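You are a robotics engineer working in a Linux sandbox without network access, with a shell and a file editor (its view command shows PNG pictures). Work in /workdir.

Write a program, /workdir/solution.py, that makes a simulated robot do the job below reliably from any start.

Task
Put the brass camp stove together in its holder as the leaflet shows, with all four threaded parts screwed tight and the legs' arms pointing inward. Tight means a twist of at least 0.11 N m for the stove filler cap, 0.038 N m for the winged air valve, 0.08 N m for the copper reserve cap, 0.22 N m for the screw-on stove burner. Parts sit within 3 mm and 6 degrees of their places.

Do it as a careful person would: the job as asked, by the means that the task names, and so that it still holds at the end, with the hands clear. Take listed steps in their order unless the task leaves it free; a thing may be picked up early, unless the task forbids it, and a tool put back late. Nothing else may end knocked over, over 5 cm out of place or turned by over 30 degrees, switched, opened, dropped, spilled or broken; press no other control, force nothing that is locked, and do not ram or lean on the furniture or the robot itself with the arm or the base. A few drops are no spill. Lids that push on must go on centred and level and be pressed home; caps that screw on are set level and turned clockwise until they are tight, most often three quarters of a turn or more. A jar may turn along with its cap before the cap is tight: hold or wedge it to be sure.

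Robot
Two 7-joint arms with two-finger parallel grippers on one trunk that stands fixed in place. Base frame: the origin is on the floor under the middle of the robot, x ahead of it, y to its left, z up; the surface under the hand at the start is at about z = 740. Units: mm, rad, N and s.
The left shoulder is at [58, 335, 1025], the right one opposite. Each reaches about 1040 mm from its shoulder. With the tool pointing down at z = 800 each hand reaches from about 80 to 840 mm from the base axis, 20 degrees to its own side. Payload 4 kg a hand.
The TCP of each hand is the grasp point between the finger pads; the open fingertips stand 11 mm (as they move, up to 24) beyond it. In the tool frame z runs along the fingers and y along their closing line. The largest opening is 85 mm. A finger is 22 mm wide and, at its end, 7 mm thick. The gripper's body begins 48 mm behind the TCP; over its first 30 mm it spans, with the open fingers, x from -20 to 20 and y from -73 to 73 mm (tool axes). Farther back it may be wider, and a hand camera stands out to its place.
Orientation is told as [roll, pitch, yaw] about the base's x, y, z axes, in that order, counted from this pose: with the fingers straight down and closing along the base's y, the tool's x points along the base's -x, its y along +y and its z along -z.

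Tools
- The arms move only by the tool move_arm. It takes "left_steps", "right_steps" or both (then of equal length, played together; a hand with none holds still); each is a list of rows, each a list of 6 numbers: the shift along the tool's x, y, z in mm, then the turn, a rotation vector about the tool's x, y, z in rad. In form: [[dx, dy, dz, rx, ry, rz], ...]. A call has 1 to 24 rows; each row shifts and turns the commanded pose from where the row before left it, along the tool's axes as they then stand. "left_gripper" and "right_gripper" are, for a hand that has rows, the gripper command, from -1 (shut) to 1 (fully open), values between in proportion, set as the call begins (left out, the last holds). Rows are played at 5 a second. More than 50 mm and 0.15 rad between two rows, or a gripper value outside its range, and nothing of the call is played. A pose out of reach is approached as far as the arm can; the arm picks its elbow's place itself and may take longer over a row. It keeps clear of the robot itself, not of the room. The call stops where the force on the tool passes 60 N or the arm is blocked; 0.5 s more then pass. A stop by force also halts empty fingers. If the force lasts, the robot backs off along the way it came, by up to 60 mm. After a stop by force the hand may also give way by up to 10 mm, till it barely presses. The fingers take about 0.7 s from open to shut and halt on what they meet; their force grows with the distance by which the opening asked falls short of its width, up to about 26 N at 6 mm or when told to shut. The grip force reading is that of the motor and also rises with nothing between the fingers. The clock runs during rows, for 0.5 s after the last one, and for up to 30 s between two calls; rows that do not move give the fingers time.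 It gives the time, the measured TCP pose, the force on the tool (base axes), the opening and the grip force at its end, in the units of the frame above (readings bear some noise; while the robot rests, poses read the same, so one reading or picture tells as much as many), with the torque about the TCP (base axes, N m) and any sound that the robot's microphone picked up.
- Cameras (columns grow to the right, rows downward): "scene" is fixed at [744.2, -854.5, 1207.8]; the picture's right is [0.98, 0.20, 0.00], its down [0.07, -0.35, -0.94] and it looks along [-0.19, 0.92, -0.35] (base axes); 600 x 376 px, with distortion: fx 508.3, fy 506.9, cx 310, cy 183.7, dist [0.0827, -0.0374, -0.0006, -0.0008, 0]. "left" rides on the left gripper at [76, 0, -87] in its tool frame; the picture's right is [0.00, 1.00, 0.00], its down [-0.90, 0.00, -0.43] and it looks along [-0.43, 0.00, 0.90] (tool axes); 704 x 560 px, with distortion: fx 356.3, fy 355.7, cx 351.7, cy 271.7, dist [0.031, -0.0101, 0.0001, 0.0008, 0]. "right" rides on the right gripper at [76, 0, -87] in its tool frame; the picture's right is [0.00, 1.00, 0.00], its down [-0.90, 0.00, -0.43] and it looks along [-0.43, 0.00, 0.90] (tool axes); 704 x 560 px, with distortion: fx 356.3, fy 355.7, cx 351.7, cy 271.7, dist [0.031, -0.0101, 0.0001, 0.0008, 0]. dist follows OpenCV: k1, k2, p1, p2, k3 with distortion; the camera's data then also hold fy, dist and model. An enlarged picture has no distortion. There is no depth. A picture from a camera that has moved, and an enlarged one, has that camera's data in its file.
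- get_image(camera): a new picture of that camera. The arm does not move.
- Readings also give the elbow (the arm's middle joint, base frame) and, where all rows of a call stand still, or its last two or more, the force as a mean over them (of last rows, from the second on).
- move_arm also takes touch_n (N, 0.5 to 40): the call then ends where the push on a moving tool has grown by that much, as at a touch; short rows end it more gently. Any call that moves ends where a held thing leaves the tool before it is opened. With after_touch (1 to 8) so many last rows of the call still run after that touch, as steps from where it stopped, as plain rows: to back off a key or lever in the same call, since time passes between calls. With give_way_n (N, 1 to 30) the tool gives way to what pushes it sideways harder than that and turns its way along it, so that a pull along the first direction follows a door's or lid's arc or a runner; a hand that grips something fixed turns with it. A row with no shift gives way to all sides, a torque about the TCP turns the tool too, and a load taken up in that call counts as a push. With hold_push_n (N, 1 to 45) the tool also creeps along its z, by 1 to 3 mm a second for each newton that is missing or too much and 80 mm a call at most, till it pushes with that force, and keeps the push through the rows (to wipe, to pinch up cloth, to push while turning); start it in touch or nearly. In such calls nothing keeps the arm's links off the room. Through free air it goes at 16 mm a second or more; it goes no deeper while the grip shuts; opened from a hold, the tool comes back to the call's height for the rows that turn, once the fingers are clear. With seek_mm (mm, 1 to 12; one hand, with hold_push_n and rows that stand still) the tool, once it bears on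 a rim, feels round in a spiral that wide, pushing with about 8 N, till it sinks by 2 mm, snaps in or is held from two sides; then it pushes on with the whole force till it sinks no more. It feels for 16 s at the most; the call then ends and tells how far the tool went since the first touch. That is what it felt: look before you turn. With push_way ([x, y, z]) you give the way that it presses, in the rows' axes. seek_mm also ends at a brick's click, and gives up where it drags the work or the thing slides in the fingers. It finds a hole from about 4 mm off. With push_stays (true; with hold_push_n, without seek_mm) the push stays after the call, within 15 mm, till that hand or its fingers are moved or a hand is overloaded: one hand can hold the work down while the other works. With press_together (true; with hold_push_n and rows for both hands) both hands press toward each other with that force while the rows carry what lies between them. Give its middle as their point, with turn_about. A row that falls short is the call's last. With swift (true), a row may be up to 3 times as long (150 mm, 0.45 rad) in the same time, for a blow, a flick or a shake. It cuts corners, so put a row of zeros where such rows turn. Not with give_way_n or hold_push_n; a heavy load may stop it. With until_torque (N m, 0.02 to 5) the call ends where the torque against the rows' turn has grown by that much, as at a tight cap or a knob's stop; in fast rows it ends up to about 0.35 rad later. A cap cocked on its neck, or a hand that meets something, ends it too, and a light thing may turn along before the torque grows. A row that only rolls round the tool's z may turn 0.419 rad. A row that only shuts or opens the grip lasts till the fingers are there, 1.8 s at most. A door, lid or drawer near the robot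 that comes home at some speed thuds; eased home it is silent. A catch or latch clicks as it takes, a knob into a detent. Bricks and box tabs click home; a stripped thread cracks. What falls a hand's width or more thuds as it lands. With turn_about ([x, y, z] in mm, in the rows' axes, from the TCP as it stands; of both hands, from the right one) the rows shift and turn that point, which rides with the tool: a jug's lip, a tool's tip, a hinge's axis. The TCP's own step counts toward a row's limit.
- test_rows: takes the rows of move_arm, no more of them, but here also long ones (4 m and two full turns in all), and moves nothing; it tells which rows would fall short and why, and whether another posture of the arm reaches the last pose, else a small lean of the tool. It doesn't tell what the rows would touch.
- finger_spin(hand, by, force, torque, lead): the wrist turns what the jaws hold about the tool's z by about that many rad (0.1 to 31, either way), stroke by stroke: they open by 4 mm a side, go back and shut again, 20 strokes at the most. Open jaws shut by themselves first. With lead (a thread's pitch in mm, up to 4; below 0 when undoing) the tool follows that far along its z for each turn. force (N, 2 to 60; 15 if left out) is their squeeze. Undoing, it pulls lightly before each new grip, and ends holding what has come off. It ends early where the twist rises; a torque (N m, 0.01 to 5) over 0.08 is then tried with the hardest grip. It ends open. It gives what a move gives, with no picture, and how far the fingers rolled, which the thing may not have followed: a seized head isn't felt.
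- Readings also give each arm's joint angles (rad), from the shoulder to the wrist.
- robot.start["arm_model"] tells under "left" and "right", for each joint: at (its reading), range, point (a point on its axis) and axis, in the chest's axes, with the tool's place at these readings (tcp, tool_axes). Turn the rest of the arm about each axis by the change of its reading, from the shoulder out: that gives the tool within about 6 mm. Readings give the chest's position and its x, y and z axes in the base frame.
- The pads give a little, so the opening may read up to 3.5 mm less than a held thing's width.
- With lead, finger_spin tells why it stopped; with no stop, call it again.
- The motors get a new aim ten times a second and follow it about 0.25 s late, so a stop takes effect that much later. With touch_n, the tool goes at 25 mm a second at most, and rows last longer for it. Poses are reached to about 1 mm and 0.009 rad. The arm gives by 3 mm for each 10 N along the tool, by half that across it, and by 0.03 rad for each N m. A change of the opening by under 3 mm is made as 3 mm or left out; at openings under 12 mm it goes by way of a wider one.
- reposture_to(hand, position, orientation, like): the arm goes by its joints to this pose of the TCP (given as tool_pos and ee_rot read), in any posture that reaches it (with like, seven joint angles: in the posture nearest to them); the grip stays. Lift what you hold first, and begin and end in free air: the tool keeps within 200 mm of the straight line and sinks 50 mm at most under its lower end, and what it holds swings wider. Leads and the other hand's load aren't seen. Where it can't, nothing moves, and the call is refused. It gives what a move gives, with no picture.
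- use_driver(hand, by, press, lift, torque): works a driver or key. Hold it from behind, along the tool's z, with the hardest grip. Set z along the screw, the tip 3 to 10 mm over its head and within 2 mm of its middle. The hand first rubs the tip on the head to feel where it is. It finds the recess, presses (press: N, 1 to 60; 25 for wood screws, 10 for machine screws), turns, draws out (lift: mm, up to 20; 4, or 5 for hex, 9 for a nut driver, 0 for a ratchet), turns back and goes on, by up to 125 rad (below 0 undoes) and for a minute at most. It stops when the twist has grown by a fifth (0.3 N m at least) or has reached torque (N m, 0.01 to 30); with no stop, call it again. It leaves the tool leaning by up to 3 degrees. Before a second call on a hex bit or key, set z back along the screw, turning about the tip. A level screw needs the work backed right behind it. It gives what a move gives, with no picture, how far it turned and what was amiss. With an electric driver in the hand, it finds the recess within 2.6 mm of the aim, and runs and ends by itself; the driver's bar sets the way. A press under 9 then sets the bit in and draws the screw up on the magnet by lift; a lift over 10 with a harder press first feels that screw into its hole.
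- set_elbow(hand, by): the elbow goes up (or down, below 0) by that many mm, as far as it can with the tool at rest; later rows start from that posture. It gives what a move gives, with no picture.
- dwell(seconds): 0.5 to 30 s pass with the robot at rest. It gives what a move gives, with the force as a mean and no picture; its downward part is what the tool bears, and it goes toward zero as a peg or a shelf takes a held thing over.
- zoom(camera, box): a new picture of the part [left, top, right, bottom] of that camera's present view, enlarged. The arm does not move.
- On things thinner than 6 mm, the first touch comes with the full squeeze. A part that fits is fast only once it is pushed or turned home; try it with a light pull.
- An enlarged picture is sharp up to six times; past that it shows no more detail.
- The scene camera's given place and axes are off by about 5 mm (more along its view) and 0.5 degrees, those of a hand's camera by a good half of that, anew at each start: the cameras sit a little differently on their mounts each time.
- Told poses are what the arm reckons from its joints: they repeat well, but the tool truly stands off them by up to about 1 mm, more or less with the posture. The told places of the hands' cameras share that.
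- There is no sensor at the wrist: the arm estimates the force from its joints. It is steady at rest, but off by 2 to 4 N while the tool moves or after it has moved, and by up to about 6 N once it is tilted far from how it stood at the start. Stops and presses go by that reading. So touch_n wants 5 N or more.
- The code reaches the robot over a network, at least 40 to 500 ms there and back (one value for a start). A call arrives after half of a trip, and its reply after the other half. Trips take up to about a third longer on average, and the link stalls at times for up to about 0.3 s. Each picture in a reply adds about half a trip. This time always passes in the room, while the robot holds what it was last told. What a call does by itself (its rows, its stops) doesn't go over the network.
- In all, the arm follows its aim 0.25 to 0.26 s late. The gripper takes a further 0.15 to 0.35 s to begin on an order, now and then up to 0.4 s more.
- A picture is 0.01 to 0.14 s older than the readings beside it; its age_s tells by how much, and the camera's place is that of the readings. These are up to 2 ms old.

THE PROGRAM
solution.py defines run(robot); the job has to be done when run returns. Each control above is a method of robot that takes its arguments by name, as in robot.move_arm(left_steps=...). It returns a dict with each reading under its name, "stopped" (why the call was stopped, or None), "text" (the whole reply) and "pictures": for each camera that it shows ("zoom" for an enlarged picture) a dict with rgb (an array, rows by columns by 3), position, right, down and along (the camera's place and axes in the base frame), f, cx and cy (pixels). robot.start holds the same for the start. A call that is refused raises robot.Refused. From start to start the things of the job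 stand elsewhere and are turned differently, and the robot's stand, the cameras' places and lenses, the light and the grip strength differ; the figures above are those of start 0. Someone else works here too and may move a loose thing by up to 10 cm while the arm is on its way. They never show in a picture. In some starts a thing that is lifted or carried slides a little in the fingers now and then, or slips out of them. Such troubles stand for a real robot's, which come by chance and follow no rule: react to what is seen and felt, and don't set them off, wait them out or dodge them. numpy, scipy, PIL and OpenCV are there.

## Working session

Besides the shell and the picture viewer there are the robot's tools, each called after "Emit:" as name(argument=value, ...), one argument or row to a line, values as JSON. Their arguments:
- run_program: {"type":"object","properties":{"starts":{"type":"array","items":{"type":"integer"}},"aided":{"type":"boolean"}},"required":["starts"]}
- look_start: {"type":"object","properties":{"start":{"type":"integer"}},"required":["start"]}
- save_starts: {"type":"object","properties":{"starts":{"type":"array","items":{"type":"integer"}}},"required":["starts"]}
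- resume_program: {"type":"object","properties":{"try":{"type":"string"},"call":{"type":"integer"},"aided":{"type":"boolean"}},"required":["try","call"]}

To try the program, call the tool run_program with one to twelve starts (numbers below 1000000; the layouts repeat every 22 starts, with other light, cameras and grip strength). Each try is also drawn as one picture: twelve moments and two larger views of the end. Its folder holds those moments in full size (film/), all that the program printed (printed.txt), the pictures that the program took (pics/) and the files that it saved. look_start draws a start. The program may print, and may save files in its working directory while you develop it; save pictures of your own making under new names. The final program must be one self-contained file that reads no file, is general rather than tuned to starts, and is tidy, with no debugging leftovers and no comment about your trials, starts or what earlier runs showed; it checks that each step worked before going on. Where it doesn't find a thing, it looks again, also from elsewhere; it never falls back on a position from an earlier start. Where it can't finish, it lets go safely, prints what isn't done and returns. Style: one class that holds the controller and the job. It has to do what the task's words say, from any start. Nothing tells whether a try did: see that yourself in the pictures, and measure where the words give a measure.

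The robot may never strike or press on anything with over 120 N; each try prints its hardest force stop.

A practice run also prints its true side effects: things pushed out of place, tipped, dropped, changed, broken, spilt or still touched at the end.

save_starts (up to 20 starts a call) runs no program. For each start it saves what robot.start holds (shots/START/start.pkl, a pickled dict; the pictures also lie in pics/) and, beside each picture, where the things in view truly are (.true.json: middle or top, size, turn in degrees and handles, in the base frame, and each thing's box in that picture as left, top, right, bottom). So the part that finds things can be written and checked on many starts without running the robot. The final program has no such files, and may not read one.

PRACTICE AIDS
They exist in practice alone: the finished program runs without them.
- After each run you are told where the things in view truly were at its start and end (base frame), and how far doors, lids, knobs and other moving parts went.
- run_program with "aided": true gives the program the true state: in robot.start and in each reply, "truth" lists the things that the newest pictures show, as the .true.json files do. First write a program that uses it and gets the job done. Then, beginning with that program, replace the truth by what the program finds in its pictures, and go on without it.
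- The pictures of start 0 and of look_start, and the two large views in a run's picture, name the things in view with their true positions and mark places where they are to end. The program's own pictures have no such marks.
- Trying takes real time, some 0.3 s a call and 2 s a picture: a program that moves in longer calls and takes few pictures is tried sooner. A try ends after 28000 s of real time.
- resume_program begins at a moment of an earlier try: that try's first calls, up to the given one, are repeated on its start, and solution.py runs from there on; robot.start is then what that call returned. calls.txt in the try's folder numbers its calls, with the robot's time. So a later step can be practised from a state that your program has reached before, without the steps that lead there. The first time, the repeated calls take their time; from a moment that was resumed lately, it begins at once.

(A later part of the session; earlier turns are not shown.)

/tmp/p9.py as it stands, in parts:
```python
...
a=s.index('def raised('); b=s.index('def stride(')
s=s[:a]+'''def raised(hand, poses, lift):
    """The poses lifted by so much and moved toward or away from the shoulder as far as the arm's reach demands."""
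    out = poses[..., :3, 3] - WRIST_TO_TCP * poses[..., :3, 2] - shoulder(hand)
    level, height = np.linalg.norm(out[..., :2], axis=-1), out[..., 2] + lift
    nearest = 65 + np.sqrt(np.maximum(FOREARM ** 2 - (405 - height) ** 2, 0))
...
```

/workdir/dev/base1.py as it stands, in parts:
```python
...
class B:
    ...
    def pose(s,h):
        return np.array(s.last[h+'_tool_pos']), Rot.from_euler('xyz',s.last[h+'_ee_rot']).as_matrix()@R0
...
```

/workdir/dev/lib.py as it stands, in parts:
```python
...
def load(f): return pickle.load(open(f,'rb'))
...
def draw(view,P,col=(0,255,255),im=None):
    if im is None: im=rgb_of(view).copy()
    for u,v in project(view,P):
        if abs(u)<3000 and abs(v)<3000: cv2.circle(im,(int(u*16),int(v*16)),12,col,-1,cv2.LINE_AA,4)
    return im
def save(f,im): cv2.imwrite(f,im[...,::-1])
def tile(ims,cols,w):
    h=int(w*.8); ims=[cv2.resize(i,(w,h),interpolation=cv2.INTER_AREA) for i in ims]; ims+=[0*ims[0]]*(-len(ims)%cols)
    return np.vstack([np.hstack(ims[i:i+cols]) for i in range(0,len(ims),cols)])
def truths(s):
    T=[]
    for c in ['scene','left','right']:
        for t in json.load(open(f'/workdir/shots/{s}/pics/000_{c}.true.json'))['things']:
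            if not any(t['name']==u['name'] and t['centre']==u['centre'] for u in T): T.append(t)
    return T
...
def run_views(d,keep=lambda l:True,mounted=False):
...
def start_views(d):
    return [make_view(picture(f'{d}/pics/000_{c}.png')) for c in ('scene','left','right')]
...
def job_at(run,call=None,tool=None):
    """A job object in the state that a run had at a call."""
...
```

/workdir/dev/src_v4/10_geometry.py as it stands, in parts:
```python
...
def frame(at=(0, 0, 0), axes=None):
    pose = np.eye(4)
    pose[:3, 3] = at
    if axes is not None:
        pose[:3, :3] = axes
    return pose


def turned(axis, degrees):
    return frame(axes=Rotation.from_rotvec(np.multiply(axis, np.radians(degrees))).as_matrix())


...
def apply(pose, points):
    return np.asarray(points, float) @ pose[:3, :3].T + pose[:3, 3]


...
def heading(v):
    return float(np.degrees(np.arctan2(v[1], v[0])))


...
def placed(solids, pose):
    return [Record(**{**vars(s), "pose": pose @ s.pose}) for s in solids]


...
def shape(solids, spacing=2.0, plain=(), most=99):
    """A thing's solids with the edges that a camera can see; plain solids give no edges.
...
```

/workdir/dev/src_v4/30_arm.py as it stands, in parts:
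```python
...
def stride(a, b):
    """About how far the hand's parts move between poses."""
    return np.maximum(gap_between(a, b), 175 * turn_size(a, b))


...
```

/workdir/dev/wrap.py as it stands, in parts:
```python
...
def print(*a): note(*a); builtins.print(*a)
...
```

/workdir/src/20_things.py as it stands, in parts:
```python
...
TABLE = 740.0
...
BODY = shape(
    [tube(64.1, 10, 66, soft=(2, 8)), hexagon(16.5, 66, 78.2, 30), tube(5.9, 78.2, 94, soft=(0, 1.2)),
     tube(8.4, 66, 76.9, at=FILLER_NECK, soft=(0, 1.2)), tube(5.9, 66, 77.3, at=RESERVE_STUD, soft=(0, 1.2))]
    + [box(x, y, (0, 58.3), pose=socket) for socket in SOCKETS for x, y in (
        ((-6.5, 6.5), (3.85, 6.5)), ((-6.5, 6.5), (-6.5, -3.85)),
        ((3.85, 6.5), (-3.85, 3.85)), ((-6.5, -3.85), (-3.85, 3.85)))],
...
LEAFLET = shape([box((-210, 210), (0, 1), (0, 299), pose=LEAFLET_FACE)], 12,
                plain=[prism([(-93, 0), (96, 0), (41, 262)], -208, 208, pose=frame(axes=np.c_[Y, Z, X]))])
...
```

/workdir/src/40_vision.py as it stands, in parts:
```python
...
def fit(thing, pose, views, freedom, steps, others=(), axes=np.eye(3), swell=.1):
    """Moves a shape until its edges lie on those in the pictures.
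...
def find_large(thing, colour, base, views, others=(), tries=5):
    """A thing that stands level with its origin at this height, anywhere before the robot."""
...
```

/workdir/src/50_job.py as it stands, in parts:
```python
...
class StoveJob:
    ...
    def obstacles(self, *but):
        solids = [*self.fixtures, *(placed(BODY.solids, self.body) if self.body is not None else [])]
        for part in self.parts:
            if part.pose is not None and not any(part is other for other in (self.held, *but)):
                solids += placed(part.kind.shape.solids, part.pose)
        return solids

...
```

View /tmp/a.png

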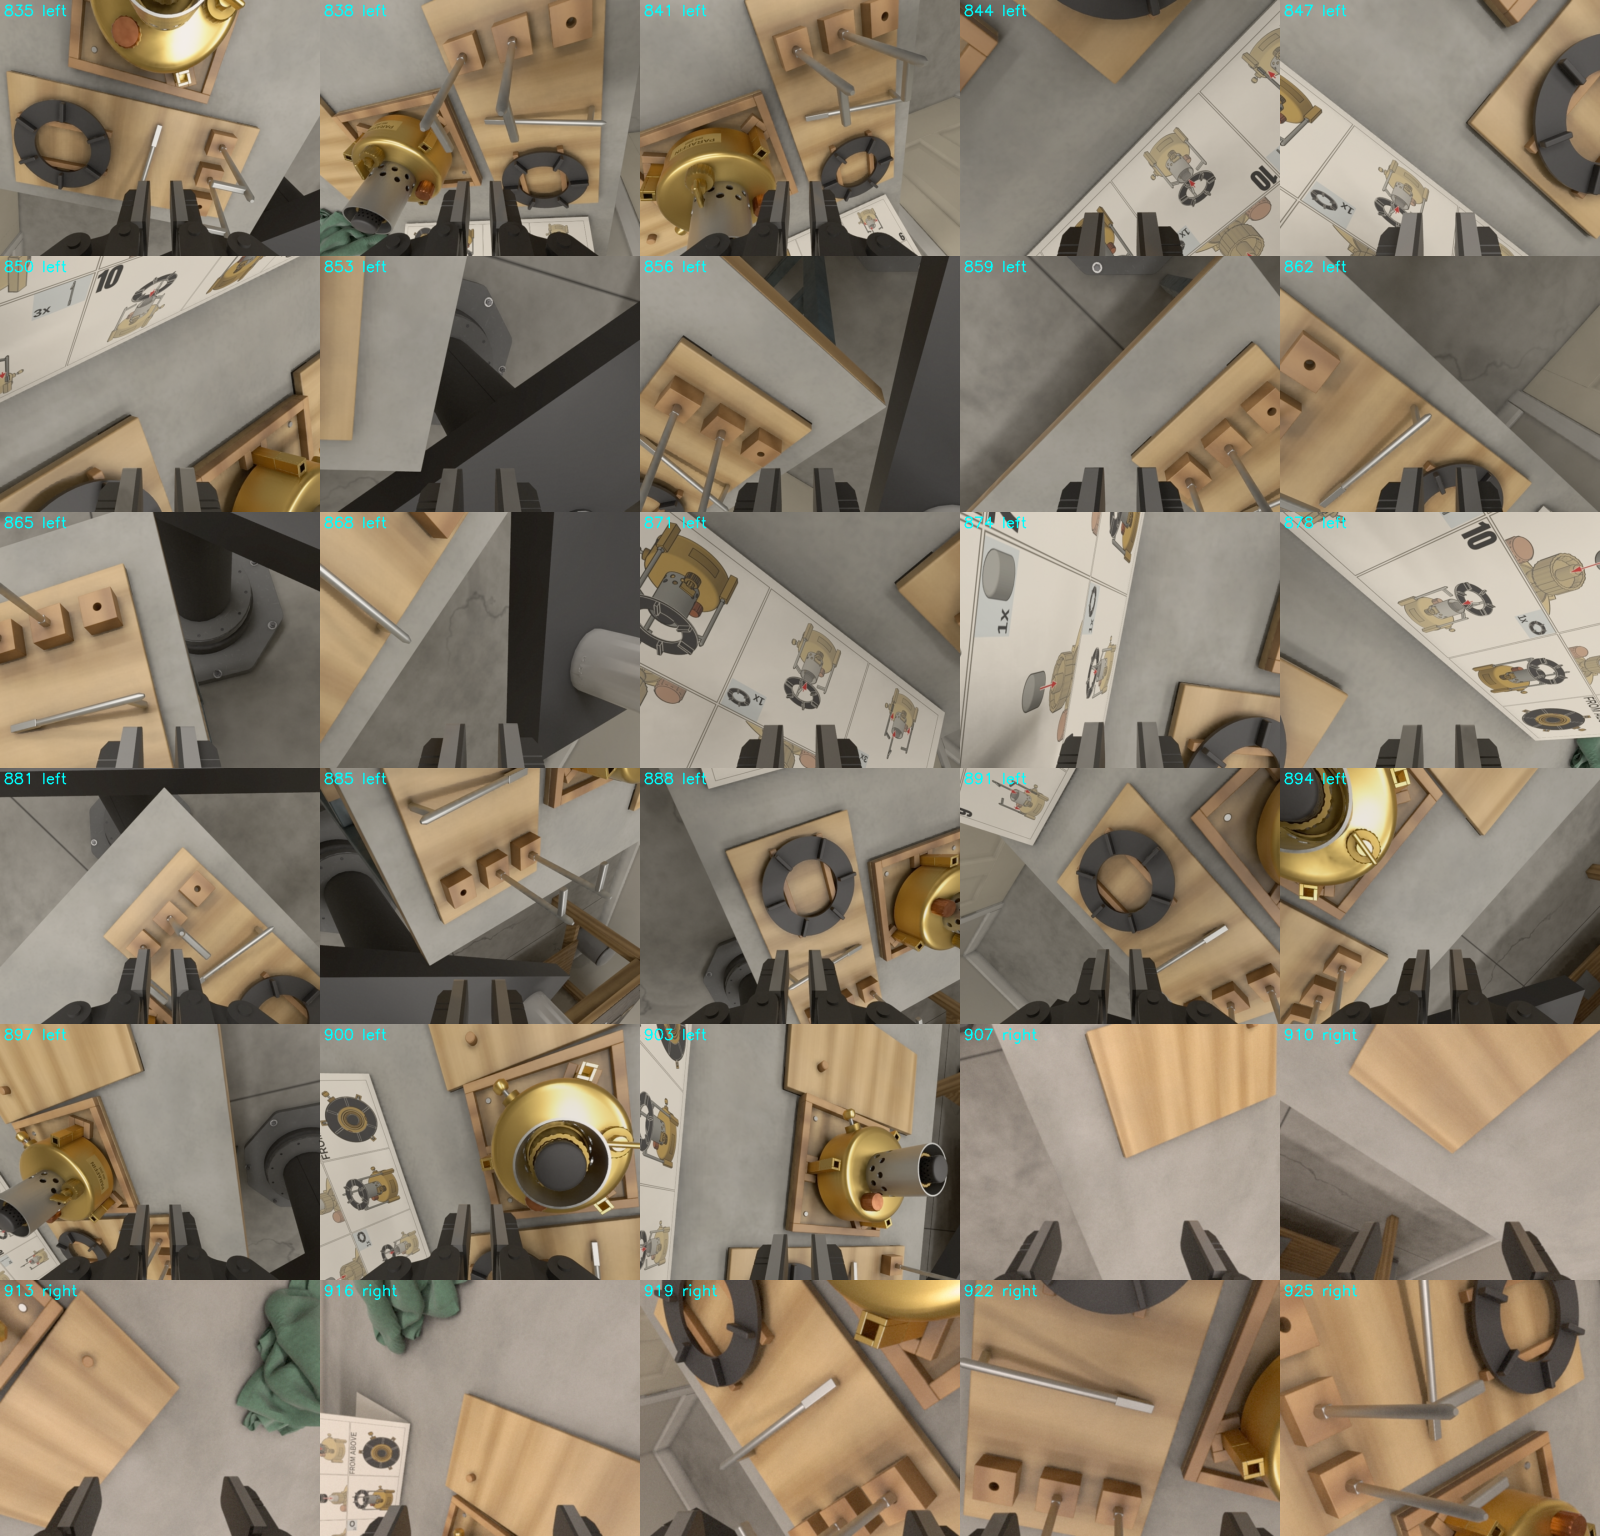

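```bash
cd /workdir; export OMP_NUM_THREADS=1 OPENBLAS_NUM_THREADS=1; grep -H "Setback\|Stopped" runs/02[4-9]*/printed.txt runs/03[01]*/printed.txt | cut -c1-140; echo; grep -H "thud" runs/02[45]*/log.txt runs/031*/log.txt | cut -c1-150 | head -30; cat > /tmp/lf.py <<'EOF'
exec(open('/workdir/dev/lib.py').read())
job=job_at('032_start19',805)
pose0=job.fixtures[0].pose
import re
L=[l for l in open('/workdir/runs/025_start19/log.txt') if l.startswith('large paper')]; print(L)
x,y,yaw=map(float,re.findall(r'-?[\d.]+',L[0])[:3]); P=frame((x,y,TABLE))@turned(Z,yaw)
for d in ('025_start19','032_start19'):
  V=run_views('/workdir/runs/'+d,lambda l:l['camera']=='scene' or (d[2]=='2' and l['call'] in (838,844,847,850,871,874,878,888,891,900,903,916)),True)
  for v in V[::(5 if d[2]=='5' else 1)]:
    f=fit(shape(LEAFLET.solids[:1],2),P,[v],(8,8,0,0,0,.01),(5,3,2,1,.6),job.obstacles()[4:])
    print(d,v.log['call'],v.camera,(np.linalg.inv(P)@f.pose)[:2,3],round(f.share,2),f.count)
EOF
python3 /tmp/lf.py
```

```text
runs/024_start11/printed.txt:Setback with the filler cap: it is no longer where it was.
runs/024_start11/printed.txt:Setback with the filler cap: the hand has no room the way it holds it.
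runs/024_start11/printed.txt:Setback with the filler cap: it is no longer where it was.
runs/024_start11/printed.txt:Setback with the filler cap: it is no longer where it was.
runs/024_start11/printed.txt:Setback with the filler cap: there is no way to take hold of it.
runs/024_start11/printed.txt:Setback with the filler cap: there is no way to take hold of it.
runs/024_start11/printed.txt:Setback with the filler cap: there is no way to take hold of it.
runs/024_start11/printed.txt:Setback with the filler cap: there is no way to take hold of it.
runs/024_start11/printed.txt:Stopped: SETBACKS.
runs/024_start12/printed.txt:Setback with the reserve cap: no clear way.
runs/024_start12/printed.txt:Setback with the burner: it slipped in the fingers.
runs/024_start12/printed.txt:Setback with the burner: there is no way to take hold of it.
runs/024_start12/printed.txt:Setback with the burner: there is no way to take hold of it.
runs/024_start12/printed.txt:Setback with the burner: there is no way to take hold of it.
runs/024_start12/printed.txt:Setback with the burner: there is no way to take hold of it.
runs/024_start12/printed.txt:Setback with the burner: there is no way to take hold of it.
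runs/024_start12/printed.txt:Setback with the burner: there is no way to take hold of it.
runs/024_start12/printed.txt:Stopped: SETBACKS.
runs/024_start13/printed.txt:Setback with the air valve: no clear way.
runs/024_start13/printed.txt:Setback with the spirit cup: the fingers did not close on it as they should.
runs/024_start13/printed.txt:Setback with the spirit cup: no clear way.
runs/024_start13/printed.txt:Setback with the spirit cup: no clear way.
runs/024_start13/printed.txt:Setback with the spirit cup: no clear way.
runs/024_start13/printed.txt:Setback with the spirit cup: no clear way.
runs/024_start13/printed.txt:Setback with the spirit cup: no clear way.
runs/024_start13/printed.txt:Setback with the spirit cup: no clear way.
runs/024_start13/printed.txt:Stopped: SETBACKS.
runs/024_start14/printed.txt:Setback with the filler cap: no clear way.
runs/024_start14/printed.txt:Setback with the reserve cap: there is no way to take hold of it.
runs/024_start14/printed.txt:Setback with the reserve cap: there is no way to take hold of it.
runs/024_start14/printed.txt:Setback with the reserve cap: there is no way to take hold of it.
runs/024_start14/printed.txt:Setback with the reserve cap: there is no way to take hold of it.
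runs/024_start14/printed.txt:Setback with the reserve cap: there is no way to take hold of it.
runs/024_start14/printed.txt:Setback with the reserve cap: there is no way to take hold of it.
runs/024_start14/printed.txt:Setback with the reserve cap: there is no way to take hold of it.
runs/024_start14/printed.txt:Stopped: SETBACKS.
runs/024_start2/printed.txt:Setback with the reserve cap: it slipped in the fingers.
runs/024_start2/printed.txt:Stopped: the reserve cap was not found.
runs/024_start3/printed.txt:Setback with the filler cap: it is no longer where it was.
runs/024_start3/printed.txt:Setback with the air valve: there is no way to take hold of it.
runs/024_start3/printed.txt:Setback with the air valve: there is no way to take hold of it.
runs/024_start3/printed.txt:Setback with the air valve: there is no way to take hold of it.
runs/024_start3/printed.txt:Setback with the air valve: there is no way to take hold of it.
runs/024_start3/printed.txt:Setback with the air valve: there is no way to take hold of it.
runs/024_start3/printed.txt:Setback with the air valve: there is no way to take hold of it.
runs/024_start3/printed.txt:Setback with the air valve: there is no way to take hold of it.
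runs/024_start3/printed.txt:Stopped: SETBACKS.
runs/024_start4/printed.txt:Setback with the air valve: there is no way to take hold of it.
runs/024_start4/printed.txt:Setback with the air valve: there is no way to take hold of it.
runs/024_start4/printed.txt:Setback with the air valve: there is no way to take hold of it.
runs/024_start4/printed.txt:Setback with the air valve: there is no way to take hold of it.
runs/024_start4/printed.txt:Setback with the air valve: there is no way to take hold of it.
runs/024_start4/printed.txt:Setback with the air valve: there is no way to take hold of it.
runs/024_start4/printed.txt:Setback with the air valve: there is no way to take hold of it.
runs/024_start4/printed.txt:Setback with the air valve: there is no way to take hold of it.
runs/024_start4/printed.txt:Stopped: SETBACKS.
runs/024_start5/printed.txt:Setback with the air valve: no clear way.
runs/024_start6/printed.txt:Setback with the spirit cup: the fingers met something on the way to it.
runs/024_start6/printed.txt:Stopped: the spirit cup could not be brought onto its seat.
runs/024_start7/printed.txt:Setback with the air valve: the fingers did not close on it as they should.
runs/024_start7/printed.txt:Setback with the air valve: there is no way to take hold of it.
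runs/024_start7/printed.txt:Setback with the air valve: there is no way to take hold of it.
runs/024_start7/printed.txt:Setback with the air valve: there is no way to take hold of it.
runs/024_start7/printed.txt:Setback with the air valve: there is no way to take hold of it.
runs/024_start7/printed.txt:Setback with the air valve: there is no way to take hold of it.
runs/024_start7/printed.txt:Setback with the air valve: there is no way to take hold of it.
runs/024_start7/printed.txt:Setback with the air valve: there is no way to take hold of it.
runs/024_start7/printed.txt:Stopped: SETBACKS.
runs/024_start8/printed.txt:Setback with the air valve: the hand has no room the way it holds it.
runs/024_start8/printed.txt:Setback with the spirit cup: there is no way to take hold of it.
runs/024_start8/printed.txt:Setback with the spirit cup: there is no way to take hold of it.
runs/024_start8/printed.txt:Setback with the spirit cup: there is no way to take hold of it.
runs/024_start8/printed.txt:Setback with the spirit cup: there is no way to take hold of it.
runs/024_start8/printed.txt:Setback with the spirit cup: there is no way to take hold of it.
runs/024_start8/printed.txt:Setback with the spirit cup: there is no way to take hold of it.
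runs/024_start8/printed.txt:Setback with the spirit cup: there is no way to take hold of it.
runs/024_start8/printed.txt:Stopped: SETBACKS.
runs/024_start9/printed.txt:Setback with the leg: no clear way.
runs/024_start9/printed.txt:Setback with the leg: no clear way.
runs/024_start9/printed.txt:Setback with the leg: no clear way.
runs/024_start9/printed.txt:Setback with the leg: no clear way.
runs/024_start9/printed.txt:Setback with the leg: no clear way.
runs/024_start9/printed.txt:Setback with the leg: no clear way.
runs/025_start11/printed.txt:Setback with the air valve: the fingers did not close on it as they should.
runs/025_start11/printed.txt:Setback with the air valve: it is no longer where it was.
runs/025_start16/printed.txt:Setback with the windshield: it is no longer where it was.
runs/025_start19/printed.txt:Setback with the air valve: there is no clear way.
runs/025_start19/printed.txt:Setback with the leg: it does not go onto its seat.
runs/025_start19/printed.txt:Stopped: the leg was not found.
runs/025_start25/printed.txt:Setback with the filler cap: it is no longer where it was.
runs/025_start25/printed.txt:Setback with the burner: it slipped in the fingers.
runs/025_start25/printed.txt:Setback with the burner: it slipped in the fingers.
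runs/025_start26/printed.txt:Setback with the air valve: it slipped in the fingers.
runs/025_start35/printed.txt:Setback with the filler cap: it is no longer where it was.
runs/025_start7/printed.txt:Setback with the air valve: there is no clear way.
runs/025_start7/printed.txt:Setback with the outer flame cap: it is no longer where it was.
runs/026_start35/printed.txt:Stopped: UNTIL.
runs/029_start19/printed.txt:Stopped: UNTIL.
runs/030_start19/printed.txt:Stopped: UNTIL.
runs/031_start47/printed.txt:Setback with the reserve cap: it is no longer where it was.
runs/031_start48/printed.txt:Stopped: the air valve could not be brought onto its seat.
runs/031_start50/printed.txt:Setback with the pot ring: it slipped in the fingers.

runs/024_start2/log.txt: 169   296    right=-0.7186400937866354 [ 619.  -261.8  920.3] F [-0.8 -0.3  1. ] Mz -0.09 gap 11.9  heard: thud, thud, thud
runs/024_start7/log.txt: 333   641    right=-0.14185228604923794 [674.6  -7.8 851.8] F [ 0.7 -2.9 -0.8] Mz 0.05 gap 36.8  heard: thudTraceback (most recent call last):
  File "/tmp/lf.py", line 2, in <module>
    job=job_at('032_start19',805)
  File "<string>", line 68, in job_at
IndexError: list index out of range
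```

```bash
cd /workdir; export OMP_NUM_THREADS=1 OPENBLAS_NUM_THREADS=1; sed -i "s/job_at('032_start19',805)/job_at('025_start19',805)/" /tmp/lf.py; python3 /tmp/lf.py; dev/lg 025_start19 800 1100 | cut -c1-130 | head -50
```

```text
['large paper [769.6 520.7] 137 0.31\n']
025_start19 58 scene [ 0. -0.] 0.0 0
025_start19 268 scene [ 0. -0.] 0.0 0
025_start19 547 scene [ 0. -0.] 0.0 0
025_start19 724 scene [11.56 -5.98] 0.1 41
025_start19 805 scene [ 0.   -9.59] 0.24 13
025_start19 883 scene [-18.75   3.17] 0.15 78
032_start19 838 left [ 0. -0.] 0.0 0
032_start19 844 left [ 0. -0.] 0.0 0
032_start19 847 left [ 0. -0.] 0.0 0
032_start19 850 left [ 0. -0.] 0.0 0
032_start19 871 left [ 0. -0.] 0.0 0
032_start19 874 left [ 0. -0.] 0.0 0
032_start19 878 left [ 0. -0.] 0.0 0
032_start19 888 left [ 0. -0.] 0.0 0
032_start19 891 left [ 0. -0.] 0.0 0
032_start19 900 left [ 0. -0.] 0.0 0
032_start19 903 left [ 0. -0.] 0.0 0
032_start19 916 right [-6.37 -7.17] 0.17 107
 805  1543  found r [564.9  56.3 814.8] tilt 0.1 misfit [ 0.4 -0.6  0.1  0. ] [2, 0.72, 0.78, 0.63]
 805  1543 == leg real 2254
 811  1553  found r [318.3 137.9 752.6] tilt 2.7 moved 1 [2, 0.65, 0.7, 0.9]
 811  1553  plan l seat 0 cost 23 w 6 gap 6 lean 3/0 tip [  0.   0. 100.] 5s
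 821  1577  reach: part moved [ 0.5 -0.  -0.2] err [ 0.  -0.4 -0.9]
 823  1581  picked 6.4
 828  1589  held [ 0.6  0.1 -0.9] [-0.  -0.1  0.1] 0.70 295
 832  1598    touch=5 [615.5 105.7 907. ] F [0.4 1.8 0.5] Mz 0.32 gap 6.4 r16 the force on the tool ch
 832  1598  let go at [-0.2 70.9 34.5]
 834  1600 == leg real 2309
 841  1608  found l [615.6 106.4 783. ] tilt 0.4 misfit [ 0.7 -0.2  0.4  0.6] [2, 0.64, 0.69, 0.86]
 841  1608 == leg real 2316
 847  1618  found l [357.3 112.9 753. ] tilt 4.5 moved 9 [2, 0.48, 0.52, 0.82]
 847  1618  plan l seat 0 cost 16 w 6 gap 6 lean 5/0 tip [ -0.  -0. 102.] 0s
 855  1636  reach: part moved [-2.   0.3 -0.1] err [-0.2 -1.  -0.5]
 857  1639  picked 6.4
 861  1643  held [0. 0. 0.] [0. 0. 0.] 0.20 270
 866  1651    touch=5 [496.9  77.4 930.8] F [-3.   3.2 -2.8] Mz -0.41 gap 7.2 r6 the force on the tool ch
 867  1656    hold_=8 seek_=3 [490.9  75.9 924.3] F [-0.8  0.3 -4.5] Mz -0.34 gap 6.8 r3 it sank and bears again, ince the first t
 869  1659    touch=5 [494.   73.8 924.2] F [-3.3  2.3 -4.2] Mz -0.51 gap 7.2 r4 the force on the tool ch
 874  1664  held [-33.1   0.1  -8.3] [ -0.4 -11.5   0.7] 0.37 227
 875  1666    touch=7 [504.4  72.  940.8] F [-2.4  3.5  1.2] Mz 0.16 gap 6.4 r2 the force on the tool ch
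 876  1684    hold_=8 seek_=4 [500.1  74.3 939.1] F [-2.2  3.7  2.1] Mz 0.11 gap 6.4  since the first touch: [-4.3, 2.6, -1.7]
 878  1687    touch=5 [504.3  73.8 938.7] F [-2.6  4.2 -0.6] Mz -0.02 gap 6.4 r3 the force on the tool ch
 883  1690  held [1.9 0.9 2.6] [-0.8  1.1  1.5] 0.33 236
 888  1697    touch=5 [505.4  73.1 937.3] F [-1.1  3.5  3.2] Mz -0.04 gap 6.4 r4 the force on the tool ch
 889  1714    hold_=8 seek_=6 [510.5  72.3 938.8] F [-1.2  3.8  2.6] Mz 0.15 gap 6.4   since the first touch: [5.0, -0.8, 1.4]
 891  1717    touch=5 [506.7  71.5 938.8] F [-1.1  3.9  2.8] Mz -0.04 gap 6.4 r5 the force on the tool ch
Setback with the leg: it does not go onto its seat.
 892  1718  RECOVER 6.4 38.6
 895  1728    touch=5 [362.5 103.5 873.8] F [ 0.8  0.1 -1.4] Mz 0.28 gap 6.4 
 895  1728  let go at [-184.9 -140.6    4.3]
 897  1731 == leg real 2540
 906  1747  WEAK l [345.7 137.9 760.9] tilt 41.8 moved 53 [3, 0.18, 0.18, 0.96]
hunt leg [([354, 140, 764], 0.33), ([502, -46, 754], 0.3)]
 922  1809  found l [291.3 113.9 761.8] tilt 88.6 moved 1 [2, 0.53, 0.58, 0.95]
 922  1809  plan l seat 0 cost 99 w 6 gap 3 lean 54/35 tip [-0.  -0.8 75.9] 1s
 931  1823  reach: part moved [-0.5 -0.1  0.4] err [-0.3  0.   0.4]
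 932  1824    touch=5 [377.8 153.  778.4] F [1.1 0.7 2.2] Mz -0.25 gap 12.8 r4 the force on the tool ch
 935  1829  picked 6.4
 940  1839  held [-22.   -0.5  14. ] [  0.2 -15.6   0. ] 0.75 268
 944  1848    touch=5 [501.2  88.9 884.4] F [-1.1  1.6  0.4] Mz 0.27 gap 6.4 r16 the force on the tool ch
 944  1848  let go at [-62.  -35.9  33.9]
 946  1851 == leg real 2688
 953  1860  found l [497.3  74.4 783.4] tilt 0.4 misfit [0.4 0.  0.4 2.2] [2, 0.64, 0.69, 0.87]
 953  1860 == leg real 2695
 962  1880  WEAK l [450.4  67.4 840. ] tilt 114.1 moved 106 [3, 0.17, 0.18, 0.77]
hunt leg [([214, 132, 745], 0.29), ([264, 16, 743], 0.28)]
 981  1954  WEAK l [173.1  92.4 744.1] tilt 91.2 moved 126 [3, 0.24, 0.25, 0.97]
 990  1978  WEAK l [222.6  55.3 752.5] tilt 90.2 moved 126 [3, 0.28, 0.29, 0.97]
```

```bash
cd /workdir; export OMP_NUM_THREADS=1 OPENBLAS_NUM_THREADS=1; ls shots | tr '\n' ' '; cat > /tmp/lf2.py <<'EOF'
exec(open('/workdir/dev/lib.py').read())
import re,os
for d in sorted(glob.glob('/workdir/runs/02[45]_*')+glob.glob('/workdir/runs/031_*')):
    s=int(d.split('start')[1]); L=[l for l in open(d+'/log.txt') if l.startswith('large')]
    if not os.path.exists(f'/workdir/shots/{s%22}'): print(d,'no truth'); continue
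    T={t['name']:t for t in truths(s%22)}; out=[]
    for l,n in zip(L,['brass stove body','stove leaflet','stove frame board','stove burner board']):
        x,y,yaw,sc=map(float,re.findall(r'-?[\d.]+',l)[:4]); t=T.get(n)
        per=360 if n in('stove leaflet','brass stove body') else 180
        out.append(f"{np.hypot(x-t['centre'][0],y-t['centre'][1]):4.0f} {(yaw-t['yaw']+per/2)%per-per/2:4.0f} {sc:.2f}" if t else '   ?')
    print(d[14:].ljust(12),' | '.join(out))
EOF
python3 /tmp/lf2.py
```

```text
0 1 10 11 12 13 14 15 16 17 18 19 2 22 23 24 25 3 4 44 45 5 6 7 8 9 024_start11    13    0 0.47 |    ? |    1    1 0.49 |    ?
024_start12    11    0 0.46 |    ? |    1    0 0.58 |    1    0 0.61
024_start13    11    0 0.57 |    1   -1 0.44 |    2    0 0.60 |    1    0 0.69
024_start14     7    0 0.51 |    ? |    1    0 0.63 |    ?
024_start2      4    0 0.43 |    6    1 0.40 |    1    0 0.65 |    ?
024_start3      7    0 0.52 |    3    1 0.37 |    1    0 0.67 |    0    0 0.67
024_start4      8    0 0.49 |    3    0 0.35 |    2    0 0.66 |    ?
024_start5     10    0 0.45 |    ? |    1    0 0.63 |    1    0 0.77
024_start6      7    0 0.48 |    7    0 0.32 |    2    0 0.69 |    ?
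024_start7     14    0 0.48 |    ? |    0    0 0.70 |    1    0 0.71
024_start8     10    0 0.46 |    5    0 0.37 |    2    0 0.64 |    2    0 0.78
024_start9     10    0 0.48 |    ? |    0    0 0.68 |    1    0 0.75
025_start11    13    0 0.54 |    ? |    1    1 0.62 |    ?
025_start15    13   -1 0.44 |    2    0 0.35 |    1    0 0.68 |    ?
025_start16     9    0 0.53 |    ? |    0    0 0.68 |    0    0 0.74
025_start17    11    0 0.46 |    3    0 0.33 |    0    0 0.68 |    1    0 0.74
025_start18    10    0 0.44 |    ? |    0    0 0.64 |    ?
025_start19    11    1 0.44 |  203  179 0.31 |    1    0 0.69 |    1    0 0.73
025_start25    11    0 0.59 |    2    0 0.44 |    0    0 0.70 |    0    0 0.68
025_start26    11    0 0.52 |    0    1 0.42 |    1    0 0.67 |    ?
025_start28    12    0 0.57 |    3    0 0.37 |    1    0 0.74 |    ?
025_start35    11    0 0.47 |    2    0 0.37 |    1    0 0.63 |    2    0 0.71
025_start36    13    0 0.48 |    ? |    1    0 0.62 |    ?
025_start7     15    0 0.46 |    ? |    1    0 0.63 |    1    0 0.72
031_start44    11    0 0.60 |    3    0 0.37 |    1    0 0.66 |    1    0 0.72
031_start45    11    0 0.50 |    2   -1 0.34 |    1    0 0.67 |    0    0 0.70
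031_start46     7    0 0.52 |    4    1 0.31 |    1    0 0.59 |    ?
031_start47    10    0 0.47 |   99 -179 0.34 |    0    0 0.69 |    1    0 0.66
031_start48    11    0 0.48 |    3    0 0.34 |    1    0 0.69 |    ?
031_start49    10    0 0.52 |    ? |    0   -1 0.64 |    0    0 0.78
031_start50    12    0 0.53 |    5    0 0.36 |    1    0 0.69 |    ?
031_start52     9    0 0.53 |    4    0 0.36 |    1    0 0.61 |    1    0 0.73
031_start53     8    0 0.47 |    ? |    1    0 0.72 |    0    1 0.76
031_start54     8    0 0.59 |    7    0 0.38 |    1    0 0.68 |    1    0 0.73
031_start56     9    0 0.51 |    ? |    1    0 0.60 |    0    0 0.70
031_start57     6    0 0.47 |    5    0 0.38 |    1    0 0.64 |    1    0 0.73
```

```bash
cd /workdir; export OMP_NUM_THREADS=1 OPENBLAS_NUM_THREADS=1; cat > dev/leaf.py <<'EOF'
exec(open('/workdir/dev/lib.py').read())
import re,os
def survey_views(d):
    V=run_views(d,lambda l:l['tag']=='over'); S=load(d+'/states.pkl'); S=S[min(S)]
    lenses=dict(zip(('scene','left','right'),start_views(d)))
    for c,l in lenses.items(): l.white=S['whites'][c]; l.camera=c
    for v in V: v.white=S['whites'][v.camera]
    return [lenses['left'],lenses['right'],lenses['scene'],*V],S
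def leaf_truth(s):
    T=[t for k in (s,s%22,s%22+22,s%22+44) if os.path.exists(f'/workdir/shots/{k}') for t in truths(k) if t['name']=='stove leaflet']
    return frame((*T[0]['centre'][:2],TABLE))@turned(Z,T[0]['yaw']) if T else None
if __name__=='__main__':
  for r in sys.argv[1:]:
    d='/workdir/runs/'+r; V,S=survey_views(d); t0=time.time()
    F=find_large(LEAFLET,'paper',TABLE,V,placed(BODY.solids,S['body']),6); T=leaf_truth(int(r.split('start')[1]))
    keep=[]
    for f in F:
        if all(stride(f.pose,g.pose)>25 for g in keep): keep.append(f)
    print(r.ljust(12),'T',(T[:2,3].round().astype(int),round(heading(T[:3,0]))) if T is not None else '?','|',*[f"{f.pose[:2,3].round().astype(int)} {heading(f.pose[:3,0]):.0f} {f.score:.2f}({f.share:.2f}) |" for f in keep[:3]],f'{time.time()-t0:.0f}s',flush=True)
EOF
R=$(cd runs; ls -d 024_* 025_* 031_*); set -- $R; n=$#; A=$(echo $R | tr ' ' '\n' | awk 'NR%2==0'); B=$(echo $R | tr ' ' '\n' | awk 'NR%2==1'); (timeout 560 python3 dev/leaf.py $A > /tmp/l1.txt 2>&1 &) ; timeout 560 python3 dev/leaf.py $B > /tmp/l2.txt 2>&1; sleep 10; sort /tmp/l1.txt /tmp/l2.txt | sed 's/array//g'
```

```text
024_start11  T ? | [881 179] -47 0.35(0.53) | [955 100] -47 0.24(0.38) | [945 236] 134 0.23(0.38) | 16s
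024_start12  T ? | [853 224] -46 0.40(0.60) | [943 254] 133 0.35(0.60) | [896 180] -46 0.34(0.47) | 14s
024_start13  T (([752, 262]), -50) | [753 263] -51 0.44(0.64) | [813 309] 129 0.29(0.52) | [869 241] 137 0.20(0.34) | 15s
024_start14  T ? | [838 151] -46 0.34(0.53) | [762 230] -47 0.26(0.40) | [907 215] 142 0.23(0.41) | 15s
024_start2   T (([787, 187]), -40) | [793 189] -39 0.40(0.58) | [729 241] -39 0.29(0.41) | [841 149] -40 0.28(0.40) | 16s
024_start3   T (([783, 274]), -39) | [785 272] -38 0.37(0.54) | [841 229] -38 0.24(0.37) | [717 325] -38 0.23(0.35) | 15s
024_start4   T (([873, 274]), -46) | [876 273] -46 0.35(0.53) | [914 360] 133 0.28(0.50) | [897 379] 133 0.27(0.52) | 13s
024_start5   T ? | [766  31] -92 0.35(0.49) | [852  28] 86 0.30(0.49) | [837  37] 107 0.28(0.46) | 14s
024_start6   T (([824, 292]), -35) | [829 297] -35 0.32(0.47) | [805 315] -35 0.24(0.36) | [840 383] 82 0.21(0.32) | 13s
024_start7   T ? | [872 315] -42 0.40(0.61) | [901 289] -41 0.30(0.46) | [806 372] -41 0.27(0.43) | 13s
024_start8   T (([817, 340]), -61) | [821 342] -61 0.37(0.57) | [896 392] 119 0.36(0.65) | [916 356] 119 0.33(0.60) | 12s
024_start9   T ? | [919 286] -44 0.32(0.51) | [819 386] -45 0.26(0.42) | [800 377] -35 0.21(0.32) | 12s
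025_start11  T ? | [880 178] -47 0.40(0.61) | [847 213] -47 0.29(0.42) | [906 150] -47 0.29(0.40) | 14s
025_start15  T (([895, 258]), -46) | [894 257] -46 0.34(0.55) | [832 320] -46 0.24(0.38) | [793 361] -46 0.22(0.37) | 13s
025_start16  T ? | [769 279] -42 0.45(0.66) | [850 205] -42 0.36(0.57) | [820 350] 137 0.34(0.57) | 14s
025_start17  T (([853,  -3]), -98) | [851  -5] -98 0.33(0.50) | [897  -5] 103 0.31(0.49) | [863   2] 74 0.31(0.47) | 14s
025_start18  T ? | [795 367] -56 0.31(0.47) | [916 359] 123 0.31(0.59) | [899 387] 122 0.28(0.50) | 12s
025_start19  T (([754, 318]), -42) | [770 521] 137 0.31(0.55) | [756 319] -41 0.30(0.44) | [783 403] -43 0.26(0.36) | 13s
025_start25  T (([783, 274]), -39) | [784 275] -39 0.44(0.65) | [698 343] -39 0.37(0.54) | [838 343] 141 0.33(0.55) | 12s
025_start26  T (([873, 274]), -46) | [873 274] -45 0.43(0.66) | [950 308] 138 0.37(0.63) | [822 326] -45 0.36(0.54) | 11s
025_start28  T (([824, 292]), -35) | [821 292] -35 0.38(0.57) | [815 386] 145 0.29(0.53) | [855 268] -35 0.26(0.38) | 13s
025_start35  T (([752, 262]), -50) | [755 263] -50 0.38(0.59) | [824 330] 129 0.28(0.50) | [841 308] 130 0.24(0.47) | 13s
025_start36  T ? | [834 148] -46 0.36(0.55) | [793 133] 98 0.34(0.52) | [862 120] -46 0.29(0.41) | 16s
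025_start7   T ? | [872 315] -42 0.36(0.55) | [900 289] -41 0.27(0.41) | [791 385] -41 0.26(0.42) | 15s
031_start44  T (([794, 253]), -50) | [795 255] -50 0.37(0.55) | [727 339] -50 0.33(0.52) | [874 328] 129 0.31(0.56) | 13s
031_start45  T (([762, 316]), -32) | [764 317] -33 0.35(0.55) | [705 356] -33 0.29(0.42) | [829 275] -33 0.27(0.41) | 14s
031_start46  T (([787, 187]), -40) | [791 188] -39 0.32(0.47) | [847 224] 139 0.23(0.36) | [822 175] -36 0.23(0.31) | 15s
031_start47  T (([783, 274]), -39) | [789 272] -39 0.34(0.48) | [866 331] 142 0.34(0.56) | 15s
031_start48  T (([873, 274]), -46) | [870 275] -46 0.33(0.51) | [770 376] -45 0.23(0.38) | [797 350] -44 0.22(0.38) | 13s
031_start49  T ? | [766  30] -92 0.42(0.60) | [834  27] 90 0.29(0.49) | [769 103] -92 0.29(0.39) | 16s
031_start50  T (([824, 292]), -35) | [822 296] -35 0.38(0.55) | [874 338] 144 0.29(0.47) | [733 359] -35 0.27(0.42) | 14s
031_start52  T (([817, 340]), -61) | [821 341] -61 0.35(0.55) | [786 404] -61 0.28(0.43) | [809 376] -59 0.24(0.36) | 15s
031_start53  T ? | [1009  313] 134 0.37(0.65) | [920 282] -45 0.35(0.57) | [961 362] 135 0.34(0.61) | 13s
031_start54  T (([777, 296]), -41) | [781 301] -41 0.37(0.54) | [727 348] -41 0.32(0.46) | [837 383] 139 0.30(0.50) | 13s
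031_start56  T ? | [854 228] -45 0.35(0.52) | [885 212] -40 0.26(0.35) | [939 282] 136 0.25(0.40) | 15s
031_start57  T (([752, 262]), -50) | [757 264] -50 0.36(0.54) | [784 357] 131 0.26(0.43) | [818 317] 131 0.24(0.44) | 14s
```

```bash
cd /workdir; export OMP_NUM_THREADS=1 OPENBLAS_NUM_THREADS=1; cat > /tmp/lf3.py <<'EOF'
exec(open('/workdir/dev/leaf.py').read().split("if __name__")[0])
V,S=survey_views('/workdir/runs/025_start19'); ims=[]
dense=shape(LEAFLET.solids[:1],4)
for v in V:
    im=draw(v,apply(frame((756,319,740))@turned(Z,-41),dense.points),(0,255,0))
    im=draw(v,apply(frame((770,521,740))@turned(Z,137),dense.points),(255,0,0),im)
    ims.append(im)
save('/tmp/a.png',tile(ims,5,330))
EOF
python3 /tmp/lf3.py
```

```text
(no output)
```

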